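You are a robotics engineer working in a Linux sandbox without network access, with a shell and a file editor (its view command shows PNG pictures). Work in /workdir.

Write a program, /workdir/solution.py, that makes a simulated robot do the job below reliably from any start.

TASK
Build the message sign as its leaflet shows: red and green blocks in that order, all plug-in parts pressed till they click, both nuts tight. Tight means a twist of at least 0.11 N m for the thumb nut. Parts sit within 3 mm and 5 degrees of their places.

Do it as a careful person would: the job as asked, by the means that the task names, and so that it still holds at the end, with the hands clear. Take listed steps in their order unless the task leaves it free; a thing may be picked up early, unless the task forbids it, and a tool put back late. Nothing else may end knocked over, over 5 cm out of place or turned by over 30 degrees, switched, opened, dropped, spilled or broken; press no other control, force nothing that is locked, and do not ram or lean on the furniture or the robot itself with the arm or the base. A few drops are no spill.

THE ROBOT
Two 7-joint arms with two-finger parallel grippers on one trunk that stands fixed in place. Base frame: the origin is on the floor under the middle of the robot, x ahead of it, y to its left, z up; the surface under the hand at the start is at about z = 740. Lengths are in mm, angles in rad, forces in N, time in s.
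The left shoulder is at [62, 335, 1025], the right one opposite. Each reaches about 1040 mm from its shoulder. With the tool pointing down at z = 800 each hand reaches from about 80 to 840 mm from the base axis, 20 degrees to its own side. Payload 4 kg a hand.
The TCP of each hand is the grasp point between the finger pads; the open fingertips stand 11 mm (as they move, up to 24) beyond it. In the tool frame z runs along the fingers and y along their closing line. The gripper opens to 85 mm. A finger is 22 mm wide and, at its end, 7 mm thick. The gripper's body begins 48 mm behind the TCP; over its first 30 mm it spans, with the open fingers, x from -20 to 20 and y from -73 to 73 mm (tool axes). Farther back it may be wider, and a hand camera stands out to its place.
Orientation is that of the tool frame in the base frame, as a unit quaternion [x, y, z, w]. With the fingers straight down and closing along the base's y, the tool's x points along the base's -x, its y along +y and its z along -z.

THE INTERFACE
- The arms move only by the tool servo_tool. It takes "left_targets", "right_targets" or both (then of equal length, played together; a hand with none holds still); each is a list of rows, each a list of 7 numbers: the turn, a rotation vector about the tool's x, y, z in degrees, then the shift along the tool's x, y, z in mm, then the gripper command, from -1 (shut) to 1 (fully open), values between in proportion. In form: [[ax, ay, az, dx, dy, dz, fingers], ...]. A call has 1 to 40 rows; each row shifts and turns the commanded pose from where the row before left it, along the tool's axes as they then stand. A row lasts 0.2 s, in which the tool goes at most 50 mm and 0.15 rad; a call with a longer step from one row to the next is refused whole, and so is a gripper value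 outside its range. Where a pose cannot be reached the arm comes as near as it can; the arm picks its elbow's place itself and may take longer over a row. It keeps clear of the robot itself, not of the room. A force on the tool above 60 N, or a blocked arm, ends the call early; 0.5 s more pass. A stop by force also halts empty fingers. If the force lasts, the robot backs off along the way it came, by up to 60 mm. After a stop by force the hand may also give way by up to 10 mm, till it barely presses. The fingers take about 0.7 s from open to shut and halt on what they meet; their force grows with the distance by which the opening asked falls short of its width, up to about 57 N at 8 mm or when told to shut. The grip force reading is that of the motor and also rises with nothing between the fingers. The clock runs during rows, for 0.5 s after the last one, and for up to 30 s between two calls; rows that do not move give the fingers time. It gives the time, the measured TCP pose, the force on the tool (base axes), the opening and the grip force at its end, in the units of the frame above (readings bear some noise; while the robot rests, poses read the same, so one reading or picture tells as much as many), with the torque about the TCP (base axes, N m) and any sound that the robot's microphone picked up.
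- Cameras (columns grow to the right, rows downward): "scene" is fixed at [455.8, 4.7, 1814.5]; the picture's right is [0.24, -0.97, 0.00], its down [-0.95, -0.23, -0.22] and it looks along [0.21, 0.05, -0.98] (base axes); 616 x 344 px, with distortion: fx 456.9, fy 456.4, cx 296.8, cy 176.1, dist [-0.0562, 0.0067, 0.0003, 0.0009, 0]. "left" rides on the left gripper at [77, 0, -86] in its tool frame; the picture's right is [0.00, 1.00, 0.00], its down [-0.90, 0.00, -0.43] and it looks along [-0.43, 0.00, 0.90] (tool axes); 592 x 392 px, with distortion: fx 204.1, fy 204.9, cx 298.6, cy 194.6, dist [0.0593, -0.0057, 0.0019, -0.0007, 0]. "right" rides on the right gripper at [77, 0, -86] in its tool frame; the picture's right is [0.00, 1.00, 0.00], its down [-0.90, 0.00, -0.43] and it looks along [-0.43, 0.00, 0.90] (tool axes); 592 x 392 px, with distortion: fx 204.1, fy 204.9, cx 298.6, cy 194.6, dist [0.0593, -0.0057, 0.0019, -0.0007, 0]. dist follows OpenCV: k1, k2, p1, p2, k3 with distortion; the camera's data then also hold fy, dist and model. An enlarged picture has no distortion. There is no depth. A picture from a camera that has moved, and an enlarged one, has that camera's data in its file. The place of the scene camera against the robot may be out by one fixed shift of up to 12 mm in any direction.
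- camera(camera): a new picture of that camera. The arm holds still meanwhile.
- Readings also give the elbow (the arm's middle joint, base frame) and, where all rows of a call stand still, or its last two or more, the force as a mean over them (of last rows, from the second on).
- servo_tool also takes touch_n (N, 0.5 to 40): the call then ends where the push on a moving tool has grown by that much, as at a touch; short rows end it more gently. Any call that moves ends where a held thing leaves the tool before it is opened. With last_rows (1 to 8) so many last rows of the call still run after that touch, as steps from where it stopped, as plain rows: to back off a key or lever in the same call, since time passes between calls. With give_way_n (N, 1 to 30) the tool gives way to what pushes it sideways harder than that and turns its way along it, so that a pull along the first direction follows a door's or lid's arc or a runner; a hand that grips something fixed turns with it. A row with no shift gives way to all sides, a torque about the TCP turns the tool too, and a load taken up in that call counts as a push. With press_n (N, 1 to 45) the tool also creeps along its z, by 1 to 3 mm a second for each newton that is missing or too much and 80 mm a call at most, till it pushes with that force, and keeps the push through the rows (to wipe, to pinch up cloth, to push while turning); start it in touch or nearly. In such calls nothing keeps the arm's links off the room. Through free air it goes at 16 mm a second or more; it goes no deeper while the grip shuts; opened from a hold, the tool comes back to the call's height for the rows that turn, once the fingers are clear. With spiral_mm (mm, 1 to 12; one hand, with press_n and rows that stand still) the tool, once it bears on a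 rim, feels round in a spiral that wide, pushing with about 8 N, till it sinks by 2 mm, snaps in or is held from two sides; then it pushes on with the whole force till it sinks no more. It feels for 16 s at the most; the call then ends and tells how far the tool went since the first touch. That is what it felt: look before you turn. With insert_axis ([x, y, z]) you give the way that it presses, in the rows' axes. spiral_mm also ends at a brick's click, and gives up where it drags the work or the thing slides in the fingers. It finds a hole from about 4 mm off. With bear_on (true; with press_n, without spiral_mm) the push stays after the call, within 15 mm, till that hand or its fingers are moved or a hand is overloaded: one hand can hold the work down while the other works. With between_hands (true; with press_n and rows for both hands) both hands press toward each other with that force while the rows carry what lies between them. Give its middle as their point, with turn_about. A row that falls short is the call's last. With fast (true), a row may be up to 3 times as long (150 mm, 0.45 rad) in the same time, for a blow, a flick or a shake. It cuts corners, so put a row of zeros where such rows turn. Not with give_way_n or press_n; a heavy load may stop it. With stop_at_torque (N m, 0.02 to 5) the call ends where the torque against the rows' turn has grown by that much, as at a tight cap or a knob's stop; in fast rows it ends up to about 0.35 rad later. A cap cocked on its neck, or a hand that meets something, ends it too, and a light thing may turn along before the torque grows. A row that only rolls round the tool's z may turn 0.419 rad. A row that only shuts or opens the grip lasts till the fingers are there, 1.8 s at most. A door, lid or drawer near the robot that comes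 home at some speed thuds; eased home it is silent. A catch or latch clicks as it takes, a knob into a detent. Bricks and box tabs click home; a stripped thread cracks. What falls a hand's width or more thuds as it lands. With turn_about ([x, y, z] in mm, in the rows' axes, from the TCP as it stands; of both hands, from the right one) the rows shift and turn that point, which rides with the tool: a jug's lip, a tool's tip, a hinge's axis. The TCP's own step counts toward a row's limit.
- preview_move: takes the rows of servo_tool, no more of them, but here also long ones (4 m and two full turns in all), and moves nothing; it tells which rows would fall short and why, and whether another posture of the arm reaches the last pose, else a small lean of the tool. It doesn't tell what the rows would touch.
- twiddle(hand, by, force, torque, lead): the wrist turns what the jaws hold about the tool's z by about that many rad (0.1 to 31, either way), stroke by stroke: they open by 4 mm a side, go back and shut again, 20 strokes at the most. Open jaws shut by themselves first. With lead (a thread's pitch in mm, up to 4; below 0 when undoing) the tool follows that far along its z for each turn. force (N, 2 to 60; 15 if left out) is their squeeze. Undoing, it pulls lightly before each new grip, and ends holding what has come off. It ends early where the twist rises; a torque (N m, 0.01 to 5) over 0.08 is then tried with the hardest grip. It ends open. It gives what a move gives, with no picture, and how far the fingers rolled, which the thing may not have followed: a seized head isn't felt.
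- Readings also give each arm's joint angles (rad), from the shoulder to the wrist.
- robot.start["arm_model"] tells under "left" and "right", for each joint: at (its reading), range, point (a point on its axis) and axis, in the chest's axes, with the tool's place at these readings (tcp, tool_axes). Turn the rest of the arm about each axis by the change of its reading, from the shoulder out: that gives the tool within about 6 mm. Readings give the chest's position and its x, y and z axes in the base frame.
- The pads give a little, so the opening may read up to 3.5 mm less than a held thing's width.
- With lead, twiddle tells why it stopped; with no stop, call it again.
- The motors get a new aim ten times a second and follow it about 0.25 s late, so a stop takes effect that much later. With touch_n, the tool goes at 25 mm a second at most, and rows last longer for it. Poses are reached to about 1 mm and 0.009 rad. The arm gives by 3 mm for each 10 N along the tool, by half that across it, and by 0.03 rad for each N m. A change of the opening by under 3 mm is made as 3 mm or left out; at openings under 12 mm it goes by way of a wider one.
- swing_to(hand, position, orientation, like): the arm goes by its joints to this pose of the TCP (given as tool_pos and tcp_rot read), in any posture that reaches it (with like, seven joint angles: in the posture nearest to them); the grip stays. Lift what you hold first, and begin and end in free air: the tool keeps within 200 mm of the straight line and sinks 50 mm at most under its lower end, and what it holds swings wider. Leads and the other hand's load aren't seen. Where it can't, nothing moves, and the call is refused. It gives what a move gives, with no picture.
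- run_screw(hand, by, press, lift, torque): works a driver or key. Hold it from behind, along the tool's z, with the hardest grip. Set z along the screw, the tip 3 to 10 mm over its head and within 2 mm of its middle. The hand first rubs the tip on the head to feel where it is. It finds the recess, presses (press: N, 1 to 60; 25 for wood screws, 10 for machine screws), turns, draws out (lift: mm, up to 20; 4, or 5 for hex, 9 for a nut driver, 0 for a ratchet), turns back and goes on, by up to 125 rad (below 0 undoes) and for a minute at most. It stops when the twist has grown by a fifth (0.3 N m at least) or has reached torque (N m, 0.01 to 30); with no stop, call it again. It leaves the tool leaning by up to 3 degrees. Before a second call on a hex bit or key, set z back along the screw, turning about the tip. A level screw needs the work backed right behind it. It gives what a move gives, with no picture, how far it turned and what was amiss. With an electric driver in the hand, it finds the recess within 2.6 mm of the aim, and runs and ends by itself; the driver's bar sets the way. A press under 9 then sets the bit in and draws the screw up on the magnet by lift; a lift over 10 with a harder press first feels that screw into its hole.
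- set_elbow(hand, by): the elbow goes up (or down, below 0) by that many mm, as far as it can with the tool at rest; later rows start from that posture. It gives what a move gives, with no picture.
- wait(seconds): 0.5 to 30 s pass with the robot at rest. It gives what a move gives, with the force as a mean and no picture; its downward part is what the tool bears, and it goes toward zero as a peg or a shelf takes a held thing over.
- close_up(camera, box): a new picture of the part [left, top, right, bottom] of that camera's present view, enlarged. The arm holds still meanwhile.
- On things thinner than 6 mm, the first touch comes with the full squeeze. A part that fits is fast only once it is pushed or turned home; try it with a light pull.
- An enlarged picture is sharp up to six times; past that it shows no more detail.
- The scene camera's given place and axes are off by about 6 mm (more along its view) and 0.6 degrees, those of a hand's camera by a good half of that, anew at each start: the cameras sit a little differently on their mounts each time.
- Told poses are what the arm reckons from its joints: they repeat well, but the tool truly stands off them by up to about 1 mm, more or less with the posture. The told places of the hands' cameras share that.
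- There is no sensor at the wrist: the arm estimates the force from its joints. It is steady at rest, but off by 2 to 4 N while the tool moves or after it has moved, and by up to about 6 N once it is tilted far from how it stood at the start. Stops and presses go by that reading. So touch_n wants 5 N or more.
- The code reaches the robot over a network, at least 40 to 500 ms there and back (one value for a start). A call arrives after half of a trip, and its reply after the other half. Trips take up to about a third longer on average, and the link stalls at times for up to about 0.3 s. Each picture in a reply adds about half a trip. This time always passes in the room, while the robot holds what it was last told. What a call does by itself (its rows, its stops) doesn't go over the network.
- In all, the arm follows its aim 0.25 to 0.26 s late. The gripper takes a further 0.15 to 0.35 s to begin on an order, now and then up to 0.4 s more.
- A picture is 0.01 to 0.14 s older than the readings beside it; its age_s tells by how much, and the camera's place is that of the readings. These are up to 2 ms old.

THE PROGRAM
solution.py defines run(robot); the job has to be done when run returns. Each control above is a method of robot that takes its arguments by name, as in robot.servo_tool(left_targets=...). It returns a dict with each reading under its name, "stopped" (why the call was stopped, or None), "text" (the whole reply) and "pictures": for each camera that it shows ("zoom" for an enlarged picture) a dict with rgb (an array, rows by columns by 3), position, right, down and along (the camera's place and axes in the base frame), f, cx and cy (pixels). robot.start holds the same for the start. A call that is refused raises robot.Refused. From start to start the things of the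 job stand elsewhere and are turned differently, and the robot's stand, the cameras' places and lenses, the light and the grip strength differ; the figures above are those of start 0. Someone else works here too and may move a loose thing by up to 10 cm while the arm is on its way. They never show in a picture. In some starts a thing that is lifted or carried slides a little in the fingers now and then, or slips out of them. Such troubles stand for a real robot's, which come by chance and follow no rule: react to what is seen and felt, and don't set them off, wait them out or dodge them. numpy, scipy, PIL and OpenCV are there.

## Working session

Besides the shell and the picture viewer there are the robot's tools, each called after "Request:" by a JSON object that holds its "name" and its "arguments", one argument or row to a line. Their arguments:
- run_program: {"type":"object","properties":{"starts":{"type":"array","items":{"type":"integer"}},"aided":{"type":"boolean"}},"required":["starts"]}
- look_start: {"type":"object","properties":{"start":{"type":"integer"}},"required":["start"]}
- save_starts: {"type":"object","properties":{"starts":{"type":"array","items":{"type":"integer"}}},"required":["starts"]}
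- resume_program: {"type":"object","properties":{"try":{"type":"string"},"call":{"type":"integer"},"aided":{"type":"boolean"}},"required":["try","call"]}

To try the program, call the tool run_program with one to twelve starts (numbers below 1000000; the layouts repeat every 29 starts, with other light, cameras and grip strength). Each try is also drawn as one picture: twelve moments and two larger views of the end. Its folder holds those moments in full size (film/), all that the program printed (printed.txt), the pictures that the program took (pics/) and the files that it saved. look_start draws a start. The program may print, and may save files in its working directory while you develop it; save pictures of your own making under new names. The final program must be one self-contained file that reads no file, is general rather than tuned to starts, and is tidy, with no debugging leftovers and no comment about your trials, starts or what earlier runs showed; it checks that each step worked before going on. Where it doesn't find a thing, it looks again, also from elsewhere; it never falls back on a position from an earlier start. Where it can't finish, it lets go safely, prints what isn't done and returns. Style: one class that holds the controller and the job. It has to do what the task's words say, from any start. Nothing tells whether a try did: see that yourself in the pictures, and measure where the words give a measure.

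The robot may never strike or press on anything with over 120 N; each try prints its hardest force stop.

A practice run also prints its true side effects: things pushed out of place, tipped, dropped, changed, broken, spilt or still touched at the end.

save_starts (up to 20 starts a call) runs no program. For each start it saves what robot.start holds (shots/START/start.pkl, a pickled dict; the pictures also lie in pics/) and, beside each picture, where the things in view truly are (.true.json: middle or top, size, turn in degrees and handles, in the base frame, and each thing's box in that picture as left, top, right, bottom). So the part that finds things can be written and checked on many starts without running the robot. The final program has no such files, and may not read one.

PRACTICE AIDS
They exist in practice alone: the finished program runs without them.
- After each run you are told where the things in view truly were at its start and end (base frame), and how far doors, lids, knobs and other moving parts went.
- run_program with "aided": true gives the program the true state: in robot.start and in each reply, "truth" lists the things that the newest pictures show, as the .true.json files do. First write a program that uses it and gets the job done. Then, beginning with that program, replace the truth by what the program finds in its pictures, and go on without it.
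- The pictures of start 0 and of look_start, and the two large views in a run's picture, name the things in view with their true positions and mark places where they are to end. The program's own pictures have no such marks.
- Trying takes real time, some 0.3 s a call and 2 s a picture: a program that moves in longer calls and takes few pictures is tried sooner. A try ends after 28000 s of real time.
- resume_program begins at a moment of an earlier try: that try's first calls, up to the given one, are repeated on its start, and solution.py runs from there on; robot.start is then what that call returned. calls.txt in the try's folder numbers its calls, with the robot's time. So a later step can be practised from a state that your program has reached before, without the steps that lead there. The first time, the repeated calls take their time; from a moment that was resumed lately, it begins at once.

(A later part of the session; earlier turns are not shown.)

```bash
cd /workdir && ls && wc -l p*.py && cat build.sh && cat p1_geom.py p2_vision.py
```

```text
__pycache__
build.sh
core.py
dev.py
ed.py
ex1.py
ex10.py
ex2.py
ex3.py
ex4.py
ex5.py
ex6.py
ex7.py
ex8.py
ex9.py
lib.py
lib2.py
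mont.py
off.py
p1_geom.py
p2_vision.py
p2b_survey.py
p3_arm.py
p4_plan.py
p5_see.py
p6_job.py
pic.py
pics
px
rep.sh
runs
shots
solution.py
st.py
start0
tmp
truth.py
vv.py
  117 p1_geom.py
  328 p2_vision.py
  175 p2b_survey.py
  208 p3_arm.py
  136 p4_plan.py
  293 p5_see.py
  382 p6_job.py
   10 pic.py
 1649 total
#!/bin/bash
# build.sh [state.pkl [steps]]
cat p1_geom.py p2_vision.py p2b_survey.py p3_arm.py p4_plan.py p5_see.py p6_job.py > solution.py
if [ -n "$1" ]; then echo "RESUME='$(base64 -w0 $1)';STEPS=${2:-99} #DBG" >> solution.py; fi
python3 -m py_compile solution.py
from collections import namedtuple
from itertools import product

import cv2
import numpy as np
from scipy.ndimage import gaussian_filter1d
from scipy.optimize import least_squares
from scipy.spatial import cKDTree
from scipy.spatial.transform import Rotation

HANDS = ("left", "right")
DOWN = np.diag([-1.0, 1.0, -1.0])
UP = np.array([0.0, 0.0, 1.0])
TABLE = 740.0
CRUISE = 840.0
CALIBRATION = ((-90, 180, 15, 0), (-90, 300, 25, 0), (0, 300, 5, 0), (0, 180, 32, 0), (0, 200, 20, 22),
               (90, 200, 20, 22), (90, 180, 15, 0), (90, 300, 25, 0))


def turn(vector):
    return Rotation.from_rotvec(np.radians(np.asarray(vector, float))).as_matrix()


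def turn_of(matrix):
    return np.degrees(Rotation.from_matrix(matrix).as_rotvec())


def frame(position, axes=np.eye(3)):
    pose = np.eye(4)
    pose[:3, :3], pose[:3, 3] = axes, position
    return pose


def level(x, y, z, yaw=0.0):
    return frame((x, y, z), turn((0, 0, yaw)))


def spin(yaw):
    return level(0, 0, 0, yaw)


def apply(pose, points):
    return np.asarray(points, float) @ pose[:3, :3].T + pose[:3, 3]


def shifted(pose, by):
    return frame(pose[:3, 3] + by, pose[:3, :3])


def distance(first, second):
    return float(np.linalg.norm(first[:3, 3] - second[:3, 3]))


def angle(first, second):
    return float(np.linalg.norm(turn_of(first[:3, :3].T @ second[:3, :3])))


def leaning(heading, by):
    """The lean that makes the fingers point toward a heading, by so many degrees."""
    return by * np.array([np.sin(np.radians(heading)), -np.cos(np.radians(heading))])


def yaw_of(pose):
    return float(np.degrees(np.arctan2(pose[1, 0], pose[0, 0])))


def wrap(angle, period=360.0):
    return (angle + period / 2) % period - period / 2


def tool_pose(position, yaw, lean=(0.0, 0.0)):
    return frame(position, turn((lean[0], lean[1], 0)) @ turn((0, 0, yaw)) @ DOWN)


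def yaw_and_lean(pose):
    back = -pose[:3, 2]
    axis = np.cross(UP, back)
    lean = axis * np.degrees(np.arctan2(np.linalg.norm(axis), back[2])) / max(np.linalg.norm(axis), 1e-12)
    return yaw_of(turn(-lean) @ pose[:3, :3] @ DOWN), lean[:2]


def lean_of(pose):
    return float(np.linalg.norm(yaw_and_lean(pose)[1]))


def tip_depth(opening):
    return -32.85 + np.sqrt(57.15 ** 2 - (opening / 2 - 6.5) ** 2)


def project(view, points):
    seen = (np.asarray(points, float) - view["pose"][:3, 3]) @ view["pose"][:3, :3]
    depth = np.maximum(seen[..., 2], 1e-3)
    x, y = seen[..., 0] / depth, seen[..., 1] / depth
    if view.get("dist") is not None:
        k1, k2, p1, p2, k3 = view["dist"]
        r2 = np.minimum(x * x + y * y, 6.0)
        gain = 1 + r2 * (k1 + r2 * (k2 + r2 * k3))
        x, y = (x * gain + 2 * p1 * x * y + p2 * (r2 + 2 * x * x),
                y * gain + p1 * (r2 + 2 * y * y) + 2 * p2 * x * y)
    return np.stack([view["cx"] + view["f"] * x, view["cy"] + view.get("fy", view["f"]) * y], -1)


def told_pose(picture):
    u, _, v = np.linalg.svd(np.stack([picture["right"], picture["down"], picture["along"]], 1))
    return frame(picture["position"], u @ v)


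def hand_boxes(opening):
    """Boxes that cover the gripper in its tool frame, each as a middle and half sizes; the camera's is last."""
    tip = tip_depth(opening)
    fingers = [box for side in (-1, 1) for box in (((0, side * (opening / 2 + 4), tip - 19), (11, 4, 19)),
                                                   ((0, side * (opening / 2 + 15), tip - 48), (14, 16, 18)))]
    return fingers + [((0, 0, -63), (20, 73, 15)), ((0, 0, -190), (45, 45, 112)), ((75, 0, -105), (25, 40, 22))]


def notes(text): return [l[:150] for l in text.split('\n') if not l.startswith(('left','right','chest','clock'))] #DBG

def level_grid(low, high, z, cell):
    x, y = np.meshgrid(np.arange(low[0], high[0], cell), np.arange(low[1], high[1], cell), indexing="ij")
    return np.dstack([x, y, np.full_like(x, z)])


def around(point, half):
    return np.asarray(point, float) + [[half * i, half * j, 0] for i in (-1, 1) for j in (-1, 1)]


def outline(x, y, z, length, width, wall=0.0, hollow=False, steps=(1.0, 3.0)):
    """Edge samples of a rectangle: point, normal away from the material, height of the wall below."""
    rows = []
    for axis, (across, along) in enumerate(((length, width), (width, length))):
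        spread = np.linspace(-along / 2 + 0.8, along / 2 - 0.8, int(along / steps[axis]))
        for side in (-1, 1):
            edge = np.zeros((len(spread), 6))
            edge[:, axis], edge[:, 1 - axis] = side * across / 2, spread
            edge[:, 3 + axis] = -side if hollow else side
            rows.append(edge + (x, y, z, 0, 0, wall))
    return np.vstack(rows)


def circle(x, y, z, radius, wall=0.0, hollow=False, count=24):
    bearing = (np.arange(count) + 0.5) * 2 * np.pi / count
    spokes = np.stack([np.cos(bearing), np.sin(bearing)], 1)
    return np.column_stack([spokes * radius + (x, y), np.full(count, z), -spokes if hollow else spokes,
                            np.full(count, wall)])


def edges_in(mix, *groups):
    """Edge samples together with the mix of red, green and blue in which their material is the brighter side."""
    rows = np.vstack(groups)
    return np.column_stack([rows, np.tile(mix, (len(rows), 1))])


def drum(radius, length):
    """Edge samples of a drum that lies along x."""
    edges = outline(0, 0, radius, length, 2 * radius, steps=(0.7, 0.7))
    rise = np.sqrt(radius ** 2 - edges[:, 1] ** 2)
    return edges + np.outer(rise, (0, 0, 1, 0, 0, 2))


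def stud_holes(z):
    return [circle(x, 0, z, 2.95, hollow=True, count=32) for x in (-STUD, STUD)]


BLOCKS = ("red", "green")
PLUG_IN = (*BLOCKS, "buzzer", "card")
STUD, STUD_TOP = 158.0, 48.0
SLOTS = 38.6 * (2.5 - np.arange(6))
END_SLOT = 131.8
RAIL = 105.0
DOTS = [circle(4.673 * (i - 3.5), 4.673 * (j - 3.5), 14, 1.93, count=8) for i in range(8) for j in range(8)]

# A part's frame has its origin in the middle of its underside, and the jaws close along its y.
# width: between the jaws; tips: height of the fingertips on it; lies, seat: height of its underside on the table and
# in the sign; period: the turn after which it looks the same from above (0: any); clear, entered: the heights over
# its seat above which it touches nothing, and below which it has found its opening.
BLOCK = dict(size=(38, 38, 14), width=38, tips=3.5, lies=0, seat=15, period=90, clear=11, entered=2.8, floor=0)
PARTS = {
    "plate": dict(size=(344, 58, 8), width=58, tips=2, lies=0, seat=0, period=180,
                  edges=edges_in((0, -0.55, 1), outline(0, 0, 8, 344, 58))),
    "board": dict(size=(332, 44, 8), width=44, tips=-2.5, lies=14, seat=12, period=360, clear=42, entered=3.5, rough=(36, 3),
                  edges=edges_in((1, 0, 0), outline(0, 0, 8, 286, 36), circle(END_SLOT, 0, 6.9, 3.2, hollow=True),
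                                 *[outline(x, y, 6.9, 12.4 if x == -END_SLOT else 20.4, 2.9, hollow=True)
                                   for x in (*SLOTS, -END_SLOT) for y in (-12.9, 12.9)])),
    "surround": dict(size=(344, 58, 24), width=58, tips=6, lies=0, seat=8, period=180, clear=36, entered=3.5,
                     edges=edges_in((1, 0, -1), outline(0, 0, 24, 344, 58, 24), *stud_holes(24),
                                    outline(0, 0, 24, 292, 50, 24, True, (99, 3)))),
    "window": dict(size=(344, 58, 3), width=58, tips=-3, lies=14, seat=32, period=180, clear=22, entered=6.5,
                   edges=edges_in((0.7, -1.6, 0.25), outline(0, 0, 3, 344, 58), *stud_holes(3))),
    "bezel": dict(size=(344, 58, 5), width=58, tips=-2, lies=14, seat=35, period=180, clear=19, entered=5.5,
                  edges=edges_in((0.25, -1, 0.25), outline(0, 0, 5, 344, 58, 5),
                                 outline(0, 0, 5, 220, 39.2, 5, True, (99, 3)))),
    "rest": dict(size=(220, 72, 14), lies=0, period=180,
                 edges=edges_in((1, 0, 0), outline(0, 0, 3, 200, 72, steps=(99, 3)),
                                *[outline(x, 0, 14, 10, 72, 11, steps=(1, 1)) for x in (-RAIL, RAIL)])),
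    "holder": dict(size=(30, 30, 10), width=30, tips=2.5, lies=0, period=90,
                   edges=edges_in((1, 0, 0), outline(0, 0, 10, 30, 30, steps=(1, 1)), circle(0, 0, 10, 4, hollow=True))),
    "red": dict(BLOCK, edges=edges_in((1, -1, 0), *DOTS)),
    "green": dict(BLOCK, edges=edges_in((-1, 1, 0), *DOTS)),
    "card": dict(size=(20, 38, 14), width=21.6, tips=7.7, lies=0, seat=15, period=180, clear=11, entered=6.5, rough=(38, 3.5),
                 edges=np.vstack([edges_in((-0.5, -0.5, 1), outline(0, 0, 6.6, 20, 38, 1.6, steps=(1, 1))),
                                  edges_in((1, 0, 0), outline(0, 0, 14, 15.4, 21.6, steps=(1, 1)))])),
    "buzzer": dict(size=(18, 18, 15), width=18, tips=6.5, lies=0, seat=15, period=0, clear=11, entered=3.6, shows=0.65,
                   edges=edges_in((0, -1, 0), circle(0, 0, 14.5, 8.95, 9.5, count=48),
                                  circle(0, 0, 15, 1.5, hollow=True, count=32))),
    "toppled": dict(size=(20, 18, 18), width=18, tips=4, lies=0, period=360,
                    edges=edges_in((0.6, -1, 0), drum(9, 9.5), outline(-7.5, 0, 9, 5.5, 6, steps=(0.7, 0.4)))),
    "nut": dict(size=(22, 22, 15), width=21.5, tips=4, lies=0, seat=40, period=0, clear=14, entered=6,
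                edges=edges_in((1, 0, -1), circle(0, 0, 14.3, 10.6, 14, count=64))),
}
TOPPLED = frame((-10.25, 0, 9), turn((0, 90, 0)))  # the buzzer's own frame when it lies on its side

CELL = 2.0
GRID = level_grid((300, -720), (1060, 620), TABLE + 12, CELL)
MAT = np.float32([105, 145, 108])
GROUNDS = ("mat", "paper", "dark")
SMALL = {"red": (19, 29), "green": (19, 29), "card": (19, 24), "buzzer": (9, 14), "nut": (11, 16), "holder": (15, 23)}


def sample(view, image, points):
    """Values of an image of this view at points in the room, and whether they are in the picture."""
    pixels = project(view, points).astype(np.float32)
    inside = np.all((pixels > 1.5) & (pixels < np.array(image.shape[1::-1]) - 2.5), -1)
    values = cv2.remap(image, pixels[..., 0], pixels[..., 1], cv2.INTER_CUBIC, borderMode=cv2.BORDER_REPLICATE)
    return values, inside


def hidden(view, points):
    """Which points lie behind one of the boxes that stand in this view."""
    covered = np.zeros(np.shape(points)[:-1], bool)
    for pose, half in view.get("boxes", ()):
        back = np.linalg.inv(pose)
        eye = apply(back, view["pose"][:3, 3])
        ray = apply(back, points) - eye + 1e-9
        first, second = (-np.asarray(half) - eye) / ray, (np.asarray(half) - eye) / ray
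        enter, leave = np.minimum(first, second).max(-1), np.maximum(first, second).min(-1)
        covered |= (enter < np.minimum(leave, 1)) & (leave > 0)
    return covered


def silhouette(view, edges, pose):
    """The part's edge samples as this view sees them: a wall that faces the camera ends at its foot."""
    normals = edges[:, 3:5] @ pose[:3, :2].T
    facing = np.sum(normals * (view["pose"][:3, 3] - apply(pose, edges[:, :3])), 1) > 0
    return edges[:, :3] - np.outer(facing * edges[:, 5], UP), normals


def slopes(view, mix, floor, grid, blur):
    """Directions of the steps in a mix of colours on a level grid of points, each of about unit length."""
    values, inside = sample(view, np.float32(np.maximum(view["rgb"] @ mix, floor)), grid)
    values = cv2.GaussianBlur(values, (0, 0), blur)
    slope = np.dstack(np.gradient(values)) * blur * 2.5
    seen = cv2.erode((inside & ~hidden(view, grid)).astype(np.uint8), np.ones((5, 5), np.uint8))
    return slope / (np.linalg.norm(slope, axis=2, keepdims=True) + 8) * seen[..., None], seen


def search(part, views, guess, reach, yaws, cell, allowed=None, tilts=((0, 0),)):
    """The pose near a guess at which the part's edges best match the views, and how well (up to 1). The part is
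    tried with each tilt about the middle of its top."""
    top = guess[2, 3] + part["size"][2]
    radius = int(np.hypot(*part["size"][:2]) / 2 / cell * 1.15 + 12 / cell)
    margin = np.asarray(reach) + radius * cell
    grid = level_grid(guess[:2, 3] - margin, guess[:2, 3] + margin, top, cell)
    mix = part["edges"][0, 6:]
    edges = part["edges"][np.all(part["edges"][:, 6:] == mix, 1)]
    fields = [slopes(view, mix, part.get("floor", -np.inf), grid, 1.3) for view in views]
    count = sum(seen for _, seen in fields).astype(np.float32)
    field = (sum(slope for slope, _ in fields) / np.maximum(count, 1)[..., None]).astype(np.float32)
    field = np.dstack([field, np.minimum(count, 1)])
    places = grid[radius:-radius, radius:-radius]
    best = (-1.0, guess)
    for yaw, tilt in product(yaws, tilts):
        pose = level(*guess[:2, 3], top, yaw) @ frame((0, 0, 0), turn((*tilt, 0))) @ frame((0, 0, -part["size"][2]))
        local, normals = silhouette(views[0], edges, pose)
        points = apply(pose, local if len(views) == 1 else edges[:, :3])
        if len(views) == 1:
            rays = points - views[0]["pose"][:3, 3]
            points = points + rays * (top - points[:, 2:]) / rays[:, 2:]
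            normals = np.cross(rays, np.cross(pose[:3, 2], normals))[:, :2] * np.sign(-rays @ pose[:3, 2:3])
            normals /= np.linalg.norm(normals, axis=1, keepdims=True)
        cells = np.clip(np.round((points[:, :2] - guess[:2, 3]) / cell).astype(int) + radius, 0, 2 * radius)
        kernel = np.zeros((2 * radius + 1, 2 * radius + 1, 3), np.float32)
        np.add.at(kernel, tuple(cells.T), np.column_stack([-normals[:, :2], np.ones(len(cells))]) / len(cells))
        along, across, seen = (cv2.matchTemplate(field[..., k], kernel[..., k], cv2.TM_CCORR) for k in range(3))
        score = (along + across) / np.maximum(seen, 0.8 * seen.max() + 1e-6)
        if allowed is not None:
            score = np.where(allowed(places), score, -1)
        peak = np.unravel_index(np.argmax(score), score.shape)
        if score[peak] > best[0]:
            best = (float(score[peak]), shifted(pose, (*(places[peak][:2] - guess[:2, 3]), 0)))
    return best[1], best[0]


def edge_hits(view, part, pose, span):
    """Looks across each visible edge sample for the step of colour nearest to it."""
    local, normals = silhouette(view, part["edges"], pose)
    points = apply(pose, local)
    pixel = np.linalg.norm(points - view["pose"][:3, 3], axis=1).mean() / view["f"]
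    pace = pixel / 3
    offsets = np.arange(-int((span + 3 * pixel) / pace), int((span + 3 * pixel) / pace) + 1) * pace
    colours, inside = sample(view, np.float32(view["rgb"]), points[:, None] + offsets[:, None] * normals[:, None])
    values = np.maximum(np.einsum("ijk,ik->ij", colours, part["edges"][:, 6:]), part.get("floor", -np.inf))
    visible = inside[:, np.abs(offsets) <= span].all(1) & ~hidden(view, points)
    drop = -gaussian_filter1d(values, 2.5, axis=1, order=1) * 8
    crest = (drop >= np.roll(drop, 1, 1)) & (drop > np.roll(drop, -1, 1)) & (np.abs(offsets) <= span + pixel / 2)
    merit = np.where(crest, drop, 0) * np.exp(-0.5 * (offsets / (span + pixel)) ** 2)
    peak = np.clip(np.argmax(merit, 1), 1, len(offsets) - 2)
    before, at, after = (drop[np.arange(len(peak)), peak + k] for k in (-1, 0, 1))
    found = visible & (merit.max(1) > 4)
    offset = offsets[peak] + pace * np.clip((before - after) / np.minimum(2 * (before - 2 * at + after), -1e-6), -1, 1)
    hits = points + offset[:, None] * normals
    planes = np.cross(hits - view["pose"][:3, 3], np.cross(pose[:3, 2], normals))
    planes /= np.linalg.norm(planes, axis=1, keepdims=True)
    rows = np.column_stack([local, hits, planes, np.sum(planes * normals, 1), at / (at + 15), np.full(len(at), pixel)])
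    return rows[found], int(visible.sum())


def fit(part, views, guess, doubt, spans=(2.0, 1.0, 0.5)):
    """Fits the part's pose to the edges in the views. Doubt is that of the guess, in the part's axes (mm,
    degrees). Returns the pose, the share of visible edges that agree, and the doubt that is left."""
    pose, spread, agree = guess, 0.0, 0.0
    prior = np.diag(1 / np.r_[doubt, 0.1] ** 2)
    normal = prior
    for span in spans:
        found = [edge_hits(view, part, pose, span) for view in views]
        rows, visible = np.vstack([rows for rows, _ in found]), sum(count for _, count in found)
        if len(rows) < 12:
            return guess, 0.0, np.asarray(doubt, float)
        local, hits, planes, (lean, strength, pixel) = rows[:, :3], rows[:, 3:6], rows[:, 6:9], rows[:, 9:].T
        for scale in np.geomspace(span, max(span / 4, 0.12), 6):
            miss = np.sum(planes * (apply(pose, local) - hits), 1) + spread * lean
            own = planes @ pose[:3, :3]
            slope = np.column_stack([own, np.radians(np.cross(local, own)), lean])
            weight = strength / (1 + (miss / scale) ** 2) ** 2 / pixel ** 2
            change = np.linalg.inv(guess) @ pose
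            normal = slope.T @ (weight[:, None] * slope) + prior
            step = -np.linalg.solve(normal, slope.T @ (weight * miss)
                                    + prior @ np.r_[change[:3, 3], turn_of(change[:3, :3]), spread])
            pose, spread = pose @ frame(step[:3], turn(step[3:6])), spread + step[6]
        agree = np.sum(np.abs(miss) < 0.15 + 0.6 * pixel) / visible
    return pose, float(agree), np.sqrt(np.diag(np.linalg.inv(normal)))[:6]


def is_long(kind):
    return PARTS[kind]["size"][0] > 100


def corners(kind, margin=0.0):
    length, width, height = PARTS[kind]["size"]
    return np.array([(i * (length / 2 + margin), j * (width / 2 + margin), z)
                     for i in (-1, 1) for j in (-1, 1) for z in (0, height)])


def body(kind, pose):
    """The box that a part fills."""
    half = np.array(PARTS[kind]["size"]) / 2
    return pose @ frame((0, 0, half[2])), half


def grasp_at(x, z, width, lean):
    """The tool with its fingertips at a place and its camera on the +x side, toward which the fingers lean."""
    axes = turn((0, -lean, 0)) @ turn((0, 0, 180)) @ DOWN
    return frame(np.array([x, 0, z]) - axes[:, 2] * tip_depth(width), axes)


def grasp_of(kind):
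    """The tool in a part's frame. A long part is held near enough to one end for the camera to see it."""
    return grasp_at(70.0 * is_long(kind), PARTS[kind]["tips"], PARTS[kind]["width"], 0)


def rough_grasps(kind):
    """Ways to take a part from wherever it lies: its turn, the tool on it and the width to hold."""
    part = PARTS[kind]
    width, tips = part.get("rough", (part["width"], max(part["tips"], 0.6)))
    if is_long(kind):
        return [(yaw, grasp_at(x, tips, width, 0), width) for yaw in (0, 180) for x in (0, 35, 70, -35)]
    return [(yaw, grasp_at(x, max(tips, 1.5 + 11 * np.sin(np.radians(lean))), across, lean), across)
            for yaw in range(0, 360, {0: 30, 360: 180}.get(part["period"], 90))
            for x, lean in (*product([0], (0, 15, 25, 35, 45, 55)), (-6, 0), (6, 0))
            for across in [part["size"][0] if yaw % 180 else width]]


def lies_level(kind, pose, height):
    """Whether a part's underside is at this height over the table."""
    return np.abs(apply(pose, corners(kind))[::2, 2] - TABLE - height).max() < 2.5


def agreement(part, views, pose, chosen):
    """The share of some of a part's edges that the views show where a pose has them."""
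    doubt = (0.3, 0.2, 0.1, 0.01, 0.01, 0.01)
    return fit(dict(part, edges=part["edges"][chosen]), views, pose, doubt, spans=(1.0,))[1]


def locate(kind, view, guess, reach, swing, part=None):
    """A part that lies level within reach (mm) and swing (degrees) of a guess: its pose and how well it shows.
    The sides of a long part match wherever it lies along them, so its ends have to show too."""
    part = part or PARTS[kind]
    cell, pace = (1.0, 0.5) if is_long(kind) else (0.5, 3.0)
    yaws = yaw_of(guess) + pace * np.arange(-(swing // pace), swing // pace + 1) if part["period"] else [yaw_of(guess)]
    rough, score = search(part, [view], guess, (reach, reach), yaws, cell)
    pose, agree, _ = fit(part, [view], rough, (2, 2, 0.4, 0.1, 0.1, 2 if part["period"] else 0.01),
                         spans=(2 * cell, cell * 1.2, 0.5))
    if is_long(kind):
        agree = min(agree, 1.6 * agreement(part, [view], pose, np.abs(part["edges"][:, 3]) > 0.7))
    print('  locate',kind,round(score,2),round(agree,2),pose[:3,3].round(1),round(yaw_of(pose),2)) #DBG
    return level(*pose[:2, 3], guess[2, 3], yaw_of(pose)), min(score, agree)


def locate_askew(kind, views, guess, reach, allowed=None):
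    """A part that may lie tilted or on other things, within reach of a guess: its pose and how well it shows.
    Each match in one view is tried at several depths against all views. A tie goes to the usual way of lying."""
    part, found = PARTS[kind], []
    if is_long(kind):
        cell, yaws = 1.5, yaw_of(guess) + np.arange(-40, 41)
        layers = [(12, [(0, 0), (-20, 0), (20, 0), (0, -6), (0, 6)]), (30, [(0, 0)])]
    else:
        cell, yaws = 0.8, range(0, part["period"] or 1, 5)
        layers = [(5, [leaning(heading, by) for heading in range(0, 360, 30) for by in (20, 38)]), (18, [(0, 0)])]
    spans = (3 * cell, 2 * cell, 0.6)

    def match(view, height, tilts):
        return search(part, [view], level(*guess[:2, 3], TABLE + height), (reach, reach), yaws, cell, allowed, tilts)[0]

    for view in views:
        pose, agree, _ = fit(part, views, match(view, part["lies"], [(0, 0)]), (3, 3, 0.4, 0.1, 0.1, 3), spans)
        found.append((pose, agree + 0.05))
        for rough in (match(view, *layer) for layer in layers):
            ray = rough[:3, 3] - view["pose"][:3, 3]
            found += [fit(part, views, shifted(rough, ray * depth / ray[2]), (3, 3, 3, 6, 6, 3), spans)[:2]
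                      for depth in range(-12, 13, 4)]
        print('   rough',np.round([f[1] for f in found[-15:]],2)) #DBG
    return max(found, key=lambda fitted: fitted[1])


def stud_offset(view, foot):
    """How far a stud, bright against the bezel, stands from the place expected for its foot; zero if unclear."""
    middle = foot + 3.2 * UP
    grid = level_grid(middle[:2] - 9, middle[:2] + 9.1, middle[2], 0.2)
    light = np.uint8(np.clip(sample(view, np.float32(view["rgb"].mean(2)), grid)[0], 0, 255))
    bright = morph(morph(light > 1.25 * cv2.medianBlur(light, 61) + 4, cv2.MORPH_OPEN, 3), cv2.MORPH_CLOSE, 7)
    labels = cv2.connectedComponents(np.uint8(bright))[1]
    blob = bright & (labels == labels[len(labels) // 2, len(labels) // 2])
    print('  stud',blob.sum()*.04,(grid[blob].mean(0) - middle).round(2) if blob.any() else None) #DBG
    if not 22 < blob.sum() * 0.2 ** 2 < 45:
        return np.zeros(3)
    return grid[blob].mean(0) - middle
```

```bash
cd /workdir && cat p2b_survey.py p3_arm.py
```

```text
def from_above(view, grid):
    """The view's colours on a level grid, balanced so that the mat looks as usual, and which cells it sees."""
    colours, inside = sample(view, np.float32(view["rgb"]), grid)
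    colours, seen = np.maximum(colours, 0), inside & ~hidden(view, grid)
    green = seen & (colours[..., 1] > 1.12 * colours[..., ::2].max(-1))
    return colours * (MAT / np.median(colours[green], 0) if green.sum() > 200 else 1), seen


def ramp(value, low, high):
    return np.clip((value - low) / (high - low), 0, 1)


def morph(mask, operation, size):
    return cv2.morphologyEx(np.uint8(mask), operation, np.ones((int(size),) * 2, np.uint8)) > 0


def shades(colours):
    """How much each cell looks like the mat, like paper and like each kind of small part, from 0 to 1."""
    fine = np.log(colours[..., 1] + 20)
    grain = cv2.medianBlur(np.float32(np.abs(fine - cv2.medianBlur(np.float32(fine), 3))), 5)
    red, green, blue = np.moveaxis(np.log(cv2.GaussianBlur(colours, (0, 0), 0.6) + 8), -1, 0)
    grey = ramp(abs(green - red), 0.24, 0.14) * ramp(abs(green - blue), 0.3, 0.15)
    paper, dark = ramp(green, 4.8, 5.0) * grey, ramp(green, 4.5, 4.2)
    return {
        "mat": ramp(abs(green - red - 0.31), 0.2, 0.12) * ramp(abs(green - blue - 0.27), 0.2, 0.12)
        * ramp(grain, 0.035, 0.015) * (1 - dark),
        "paper": paper,
        "dark": dark,
        "holder": paper,
        "red": ramp(red - green, 0.0, 0.3) * ramp(green - blue, 0.6, 0.35),
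        "green": ramp(grain, 0.015, 0.04) * ramp(green - np.maximum(red, blue), 0.02, 0.12),
        "card": 3.5 * ramp(blue - green, -0.02, 0.12) * ramp(blue - red, 0.2, 0.35),
        "buzzer": ramp(green, 4.85, 4.5) * grey,
        "nut": ramp(green - blue, 0.35, 0.6) * ramp(red - green, -0.25, -0.05) * ramp(red - green, 0.7, 0.5),
    }


def ring_mean(values, inner, outer):
    reach = int(outer / CELL)
    radius = CELL * np.hypot(*np.mgrid[-reach:reach + 1, -reach:reach + 1])
    kernel = np.float32((radius >= inner) & (radius <= outer))
    return cv2.filter2D(np.float32(values), -1, kernel / kernel.sum(), borderType=cv2.BORDER_CONSTANT)


def footprint(kind, pose, margin=0.0):
    """The cells of the table's grid that a part covers."""
    local = apply(np.linalg.inv(pose), GRID)
    return np.all(np.abs(local[..., :2]) < np.array(PARTS[kind]["size"][:2]) / 2 + margin, -1)


def at_cells(values, points):
    cells = np.clip((points[..., :2] - GRID[0, 0, :2]) / CELL + 0.5, 0, np.array(values.shape) - 1).astype(int)
    return values[cells[..., 0], cells[..., 1]]


def table_maps(views):
    """For each place of the table, how much it looks like the mat, like paper and like each kind of small part."""
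    sights = [from_above(view, GRID) for view in views]
    aside = np.array([np.where(seen, np.linalg.norm(GRID[..., :2] - view["pose"][:2, 3], axis=2), np.inf)
                      for view, (_, seen) in zip(views, sights)])
    maps = dict.fromkeys((*GROUNDS, *SMALL), 0)
    for number, (colours, seen) in enumerate(sights):
        shade = shades(colours)
        for kind in GROUNDS:
            maps[kind] = maps[kind] + shade[kind] * seen * (aside.argmin(0) == number)
        for kind, (filled, clear) in SMALL.items():
            like = np.minimum(ring_mean(shade[kind] * seen, 0, filled), 1) - ring_mean(shade[kind], clear, clear + 6)
            like *= ramp(ring_mean(shade["mat"] * seen, clear + 2, clear + 12), 0.1, 0.75)
            maps[kind] = np.maximum(maps[kind], like * seen * (aside[number] < aside.min(0) + 130))
    return maps


def peaks(likeness):
    """The places of the table's grid that stand out, best first."""
    likeness = likeness.copy()
    while likeness.max() > 0.25:
        place = GRID[np.unravel_index(np.argmax(likeness), likeness.shape)]
        yield place[:2]
        likeness[np.linalg.norm(GRID - place, axis=2) < 30] = 0


def find_long(kind, views, taken):
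    """The pose of a long part in the survey, outside the cells that are taken, or None."""
    part = PARTS[kind]
    middle = level(*GRID.mean((0, 1))[:2], TABLE + part["lies"])
    for yaws in (np.arange(66, 114, 1.5), np.arange(0, 180, 1.5)):
        pose, score = search(part, views, middle, (300, 520), yaws, 2.5, lambda places: ~at_cells(taken, places))
        if score > 0.3:
            return pose
    return None


def read_strip(view, scale):
    """The colours of the blocks in the leaflet's picture of the finished sign, from left to right, or None.
    The scale is in pixels to a millimetre."""
    colours = cv2.GaussianBlur(np.float32(view["rgb"]), (0, 0), 0.9 * scale)
    bright = colours.min(2) > np.percentile(colours.min(2), 70)
    red, green, blue = np.moveaxis(np.log(colours / np.median(colours[bright], 0) + 0.03), -1, 0)
    is_red = (red - green > 0.25) & (green - blue < 0.25)
    is_green = (green - red > 0.25) & (green - blue > 0.1)
    lit = morph(morph(is_red | is_green, cv2.MORPH_CLOSE, 4 * scale), cv2.MORPH_OPEN, 6 * scale)
    count, labels = cv2.connectedComponents(np.uint8(lit))
    best = (0.55, None)
    for label in range(1, count):
        bar = labels == label
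        places = np.argwhere(bar)[:, ::-1]
        _, sides, axes = np.linalg.svd(places - places.mean(0), full_matrices=False)
        along = places @ axes[0] * np.sign(axes[0, 0])
        rim = morph(bar, cv2.MORPH_DILATE, 6 * scale) & ~bar
        if not (70 < np.ptp(along) / scale < 200 and 4.5 < sides[0] / sides[1] < 9.5) or np.median(green[rim]) > -0.7:
            continue
        bins = np.digitize(along, np.linspace(along.min(), along.max(), len(SLOTS) + 1)[1:-1])
        shares = np.bincount(bins, is_red[bar] * 1.0 - is_green[bar]) / np.maximum(np.bincount(bins), 1)
        if np.abs(shares).min() > best[0]:
            best = (np.abs(shares).min(), ["red" if share > 0 else "green" for share in shares])
    return best[1]


def by_label(view, pose):
    """A block's pose with its y toward a labelled side, where the pins are, or None if the view leaves doubt."""
    eye = apply(np.linalg.inv(pose), view["pose"][:3, 3])
    side = 90 * np.floor(np.degrees(np.arctan2(eye[1], eye[0])) / 90)
    spots = [[(19, y, z) for y in row for z in (8, 9, 10)] for row in ((-6, -2, 2, 6), (-16, -14, 14, 16))]
    shade = []
    for yaw in (side, side + 90):
        middle, ends = sample(view, np.float32(view["rgb"].mean(2)), apply(pose @ spin(yaw), spots))[0].mean(1)
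        shade.append(middle / ends)
    print('  label',np.round(shade,2)) #DBG
    if min(shade) > 0.8 or np.ptp(shade) < 0.15:
        return None
    return pose @ spin(side + 90 * np.argmin(shade) - 90)


def unknown_things(maps, known):
    """Points on whatever is neither mat nor a known part. With no mat in front of it, it is beyond the table's
    edge. What is bulky and has no mat behind it stands at the back: the leaflet slopes up, a dark panel is upright."""
    mat, paper, dark = (maps[ground] > 0.5 for ground in GROUNDS)
    mat = morph(mat, cv2.MORPH_OPEN, 3)
    other = morph(~mat & ~known, cv2.MORPH_OPEN, 3)
    beyond, behind = np.cumsum(mat, 0) == 0, np.cumsum(mat[::-1], 0)[::-1] == 0
    bulky = morph(morph(other & ~beyond, cv2.MORPH_CLOSE, 5), cv2.MORPH_OPEN, 15)
    labels = cv2.connectedComponents(np.uint8(bulky))[1]
    standing = np.isin(labels, labels[bulky & behind])
    upright = standing & morph(dark, cv2.MORPH_DILATE, 15) & ~morph(paper, cv2.MORPH_DILATE, 31)
    height = np.where(beyond, -5, np.maximum(1.7 * CELL * np.cumsum(standing, 0), np.where(upright, 150, 10)))
    return np.dstack([GRID[..., :2], TABLE + height])[::3, ::3][other[::3, ::3]]


def tops(kind):
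    """Points on the upper faces of a part."""
    length, width, height = PARTS[kind]["size"]
    faces = [(0, 0, length, width, height)]
    if kind == "plate":
        faces += [(x, 0, 5, 5, z) for x in (-STUD, STUD) for z in (STUD_TOP / 2, STUD_TOP)]
    if kind == "rest":
        faces = [(0, 0, length, width, 3)] + [(x, 0, 10, width, height) for x in (-RAIL, RAIL)]
    if kind == "surround":
        faces = [(0, y, length, 4, z) for y in (-27, 27) for z in (height / 2, height)]
        faces += [(x, 0, 26, width, height) for x in (-159, 159)]
    return np.array([(along + x, across + y, z) for along, across, length, width, z in faces
                     for x in np.linspace(-length / 2, length / 2, int(length / 5) + 2)
                     for y in np.linspace(-width / 2, width / 2, int(width / 5) + 2)])


def clearance(points, pose, boxes):
    """The least distance from the points to boxes that are given in the frame of a pose, up to 30 mm."""
    local = apply(np.linalg.inv(pose), points[np.abs(points[:, :2] - pose[:2, 3]).max(1) < 230])
    least = 30.0
    for middle, half in boxes:
        beyond = np.abs(local - middle) - half
        gaps = np.linalg.norm(np.maximum(beyond, 0), axis=1) + np.minimum(beyond.max(1), 0)
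        least = gaps.min(initial=least)
    return least

TOPS = {kind: tops(kind) for kind in PARTS}
SWEEP = {"plate": [((0, 0, 20), (172, 29, 20))], "rest": [((0, 0, 10), (110, 36, 10)), ((0, 0, 17), (172, 29, 3))]}
OUTLINES = {"card": PARTS["card"], "holder": PARTS["holder"], **{kind: dict(PARTS[kind], edges=edges_in(mix, outline(0, 0, 14, 37, 37, steps=(1, 1))))
                                      for kind, mix in (("red", (1, -1, 0)), ("green", (-1, 1, -1)))}}
NAMES = {"plate": "back plate", "board": "driver board", "red": "red block", "green": "green block", "buzzer": "buzzer",
         "card": "controller card", "surround": "surround", "window": "window", "bezel": "bezel", "nut": "thumb nut",
         "holder": "buzzer holder", "toppled": "toppled buzzer"}
SHOWS = 0.45
STRAY = 115  # mm that a part may come to lie from where its fall was noticed
PITCH, TWIST = 0.8, 0.18
GIVE = 0.17  # mm that the arm yields across the tool for each newton
RETRIES = ((0, 0), (-0.7, 0), (0.7, 0), (0, 0), (0, 0.7), (0, -0.7), (-1.4, 0), (1.4, 0))  # mm beside a seat
Grasp = namedtuple("Grasp", "merit hand yaw tool width opening")


class Trouble(Exception):
    """A step did not work."""


class Thing:
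    def __init__(self, kind, pose):
        self.kind, self.pose = kind, pose


class Job:
    def __init__(self, robot):
        self.robot = robot
        self.now = robot.start
        self.aim = {hand: self.measured(hand) for hand in HANDS}
        self.fingers = {hand: 1.0 for hand in HANDS}
        self.heard, self.touched = "", set()
        self.things, self.steps, self.built, self.held, self.hold = [], [], [], {}, {}
        self.plate = self.sign = self.unknown = self.taken = self.grasp = self.borrowed = self.pulled_for = None
        self.doubtful, self.pulled, self.homes, self.fallen, self.surveys, self.gap = [], {}, {}, None, 0, 0.0
        self.lens, self.mount, self.fix, self.shoulder, self.roll_sign = {}, {}, {}, {}, {}
        for hand in HANDS:
            picture = robot.start["pictures"][hand]
            self.lens[hand] = {key: picture.get(key) for key in ("f", "fy", "cx", "cy", "dist")}
            self.lens[hand]["size"] = picture["rgb"].shape[1::-1]
            self.mount[hand] = np.linalg.inv(self.aim[hand]) @ told_pose(picture)
            self.fix[hand] = np.eye(4)
            arm = robot.start["arm_model"][hand]
            shoulder, elbow, wrist = np.array(arm["point"])[[1, 3, 5]]
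            self.shoulder[hand] = shoulder + robot.start["chest position"]
            self.roll_sign[hand] = np.sign(np.dot(arm["axis"][6], arm["tcp"] - wrist))
            self.arm_length = np.linalg.norm(elbow - shoulder) + np.linalg.norm(wrist - elbow)
            self.hand_length = np.linalg.norm(arm["tcp"] - wrist)

    def measured(self, hand):
        return frame(self.now[hand + "_tool_pos"], Rotation.from_quat(self.now[hand + "_tcp_rot"]).as_matrix())

    def to_wrist(self, hand, pose):
        return pose[:3, 3] - self.hand_length * pose[:3, 2] - self.shoulder[hand]

    def bearing(self, hand, pose):
        x, y, _ = self.to_wrist(hand, pose)
        return np.degrees(np.arctan2(y, x))

    def winding(self, hand, pose):
        return wrap(180 + self.bearing(hand, pose) - yaw_and_lean(pose)[0])

    def slack(self, hand, pose):
        return self.arm_length - np.linalg.norm(self.to_wrist(hand, pose))

    def reaches(self, hand, pose, margin=12.0):
        return self.slack(hand, pose) >= margin and abs(self.winding(hand, pose)) <= 155

    def rows_to(self, hand, start, goal, step, roll=None):
        (yaw0, lean0), (yaw1, lean1) = yaw_and_lean(start), yaw_and_lean(goal)
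        swing = wrap(yaw1 - yaw0)
        if roll is not None:
            swing += 360 * np.round((roll - swing) / 360)
        shift = goal[:3, 3] - start[:3, 3]
        count = int(max(np.linalg.norm(shift) / step, (abs(swing) + np.linalg.norm(lean1 - lean0)) / 8.0)) + 1
        rows, last = [], start
        for share in np.arange(1, count + 1) / count:
            pose = tool_pose(start[:3, 3] + share * shift, yaw0 + share * swing, lean0 + share * (lean1 - lean0))
            change = np.linalg.inv(last) @ pose
            spin, slide = np.round(turn_of(change[:3, :3]), 1), np.round(change[:3, 3], 1)
            rows.append([*spin.tolist(), *slide.tolist(), self.fingers[hand]])
            last = last @ frame(slide, turn(spin))
        return rows, last

    def move(self, hand, *goals, step=45.0, rest=0, in_touch=False, **options):
        """Takes the tool through the goals, with the wrist rolling the way that it has room for. In touch with
        something, the arm gives and may end off its aim."""
        rows, last, still = [], self.aim[hand], [[0, 0, 0, 0, 0, 0, self.fingers[hand]]]
        wound = np.degrees(self.now[hand + "_joint angles"][6]) * self.roll_sign[hand]
        for goal in goals:
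            roll = None
            if abs(wrap(yaw_and_lean(goal)[0] - yaw_and_lean(last)[0])) > 12 or distance(goal, last) > 150:
                roll = wound - self.winding(hand, goal) + self.bearing(hand, goal) - self.bearing(hand, last)
                wound = self.winding(hand, goal)
            more, last = self.rows_to(hand, last, goal, step, roll)
            rows += (still if rows else []) + more
        rows += still * rest
        start, self.heard = self.aim[hand], ""
        for first in range(0, len(rows), 40):
            self.now = self.robot.servo_tool(**{hand + "_targets": rows[first:first + 40]}, **options)
            self.heard += self.now["text"]
            if self.now["stopped"]:
                break
        if not (options or in_touch or self.now["stopped"]) and distance(last, self.measured(hand)) > 2.5:
            self.now = self.robot.servo_tool(**{hand + "_targets": still * 5})
            self.heard += self.now["text"]
        actual, stopped = self.measured(hand), self.now["stopped"] or ""
        arrived = not stopped and (in_touch or distance(last, actual) < 4 and angle(last, actual) < 1.5)
        if in_touch or not arrived or "press_n" in options:
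            self.touched.update(HANDS)
        if not arrived and not options: print('SHORT', hand, stopped, (actual-last)[:3,3], angle(last, actual), round(self.slack(hand,last)), self.now[hand+'_joint angles'], self.now[hand+'_elbow'], self.now[hand+'_ft_force'], notes(self.heard)) #DBG
        if "row's line" in stopped or "press_n" in options and "now the measured one" not in self.heard:
            way = last[:3, 3] - start[:3, 3] if stopped else last[:3, 2]
            self.aim[hand] = shifted(last, way * (way @ (actual - last)[:3, 3]) / (way @ way))
        else:
            self.aim[hand] = last if arrived else actual
        if "left the tool" in stopped and hand in self.held:
            self.lose(hand)
        return arrived

    def lose(self, hand):
        """Notes where a part has slipped out of a hand."""
        kind = self.held.pop(hand).kind
        self.fallen = Thing(kind, self.measured(hand) @ self.hold[hand] @ spin(-self.grasp.yaw))
        raise Trouble(f"the {NAMES[kind]} slipped")

    def raised(self, hand, pose, height):
        """The pose lifted to a height and, where the arm is too short for that, drawn in toward the shoulder."""
        pose = shifted(pose, UP * max(0.0, height - pose[2, 3]))
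        x, y, z = self.to_wrist(hand, pose)
        room = np.sqrt((self.arm_length - 6) ** 2 - z ** 2)
        return shifted(pose, np.array([x, y, 0]) * min(0.0, room / np.hypot(x, y) - 1))

    def swing(self, hand, goal, like):
        """Goes to a pose by the joints. That also renews the arm's own aim, which creeps after every touch."""
        try:
            self.now = self.robot.swing_to(hand=hand, position=goal[:3, 3].tolist(), like=list(like),
                                           orientation=Rotation.from_matrix(goal[:3, :3]).as_quat().tolist())
        except self.robot.Refused as why:
            print('refused',why) #DBG
            return
        self.aim[hand] = self.measured(hand) if self.now["stopped"] else goal

    def travel(self, hand, goal, opening=None):
        """Goes to a pose over the top of everything on the table, once the other hand is out of the way."""
        self.park(HANDS[hand == "left"])
        self.rise(hand, CRUISE)
        if opening:
            self.fingers[hand] = opening / 42.5 - 1
        above = self.raised(hand, goal, CRUISE)
        self.move(hand, above)
        if hand in self.touched:
            self.swing(hand, above, self.now[hand + "_joint angles"])
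            self.touched.remove(hand)
        if distance(self.aim[hand], goal) > 1:
            self.move(hand, goal)

    def rise(self, hand, height):
        if self.aim[hand][2, 3] < height - 5:
            self.move(hand, self.raised(hand, self.aim[hand], height))

    def park(self, hand):
        side = 1 if hand == "left" else -1
        spot = tool_pose((430, side * 520, 1000), -side * 90)
        if distance(self.aim[hand], spot) > 10:
            self.rise(hand, CRUISE + 40)
            self.move(hand, spot)
            self.swing(hand, spot, (-0.45, 0.3, 0, 1.6, 0, 1.2, -1.1))

    def settle(self, hand, goal, shift=0.6, tilt=0.35):
        """Moves exactly to a pose. The joints stick on very short ways, so a miss is mended by a new approach."""
        self.move(hand, goal, step=20)
        for side in (1, -1, 1):
            actual = self.measured(hand)
            if np.linalg.norm(actual[:2, 3] - goal[:2, 3]) < shift and angle(actual, goal) < tilt:
                break
            print('   settle',(actual[:3,3]-goal[:3,3]).round(2),turn_of(actual[:3,:3]@goal[:3,:3].T).round(2)) #DBG
            self.move(hand, shifted(goal @ frame((0, 0, 0), turn((side, side, 2 * side))), (-6, 6 * side, 14)))
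            self.move(hand, goal, step=20)

    def grip(self, hand, opening):
        self.fingers[hand] = float(np.clip(opening / 42.5 - 1, -1, 1))
        self.now = self.robot.servo_tool(**{hand + "_targets": [[0, 0, 0, 0, 0, 0, self.fingers[hand]]]})
        return self.now[hand + "_finger_gap"]

    def shoot(self, hand, points=None, box=None):
        """A picture from a hand's camera, enlarged to these points, with its true place and the hand's outline."""
        size = np.array([0, 0, *self.lens[hand]["size"]])
        box = size if box is None else np.tile(size[2:], 2) * box
        if points is not None:
            eye = self.measured(hand) @ self.mount[hand] @ self.fix[hand]
            pixels = project(dict(self.lens[hand], pose=eye), points)
            box = np.clip([*pixels.min(0), *pixels.max(0)], [0, 0, 40, 40], [*(size[2:] - 40), *size[2:]])
        picture = self.robot.close_up(camera=hand, box=[int(round(side)) for side in box])["pictures"]["zoom"]
        told = told_pose(picture)
        tool = told @ np.linalg.inv(self.mount[hand])
        boxes = [(tool @ frame(middle), np.add(half, 1.0))
                 for middle, half in hand_boxes(np.clip(self.now[hand + "_finger_gap"], 0, 85))[:-1]]
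        return dict(picture, told=told, pose=told @ self.fix[hand], tool=tool, boxes=boxes)

    def viewpoint(self, hand, point, span, yaw, tilt, lean=(0, 0)):
        """The tool's pose that has a point this far from the camera and this far off the tool's axis."""
        pose = tool_pose((0, 0, 0), yaw, lean)
        sight = pose[:3, :3] @ turn((0, -tilt, 0)) @ UP
        return shifted(pose, np.asarray(point, float) - span * sight - (pose @ self.mount[hand])[:3, 3])

    def outward(self, hand, point):
        x, y = np.asarray(point)[:2] - self.shoulder[hand][:2]
        return np.degrees(np.arctan2(y, x))
```

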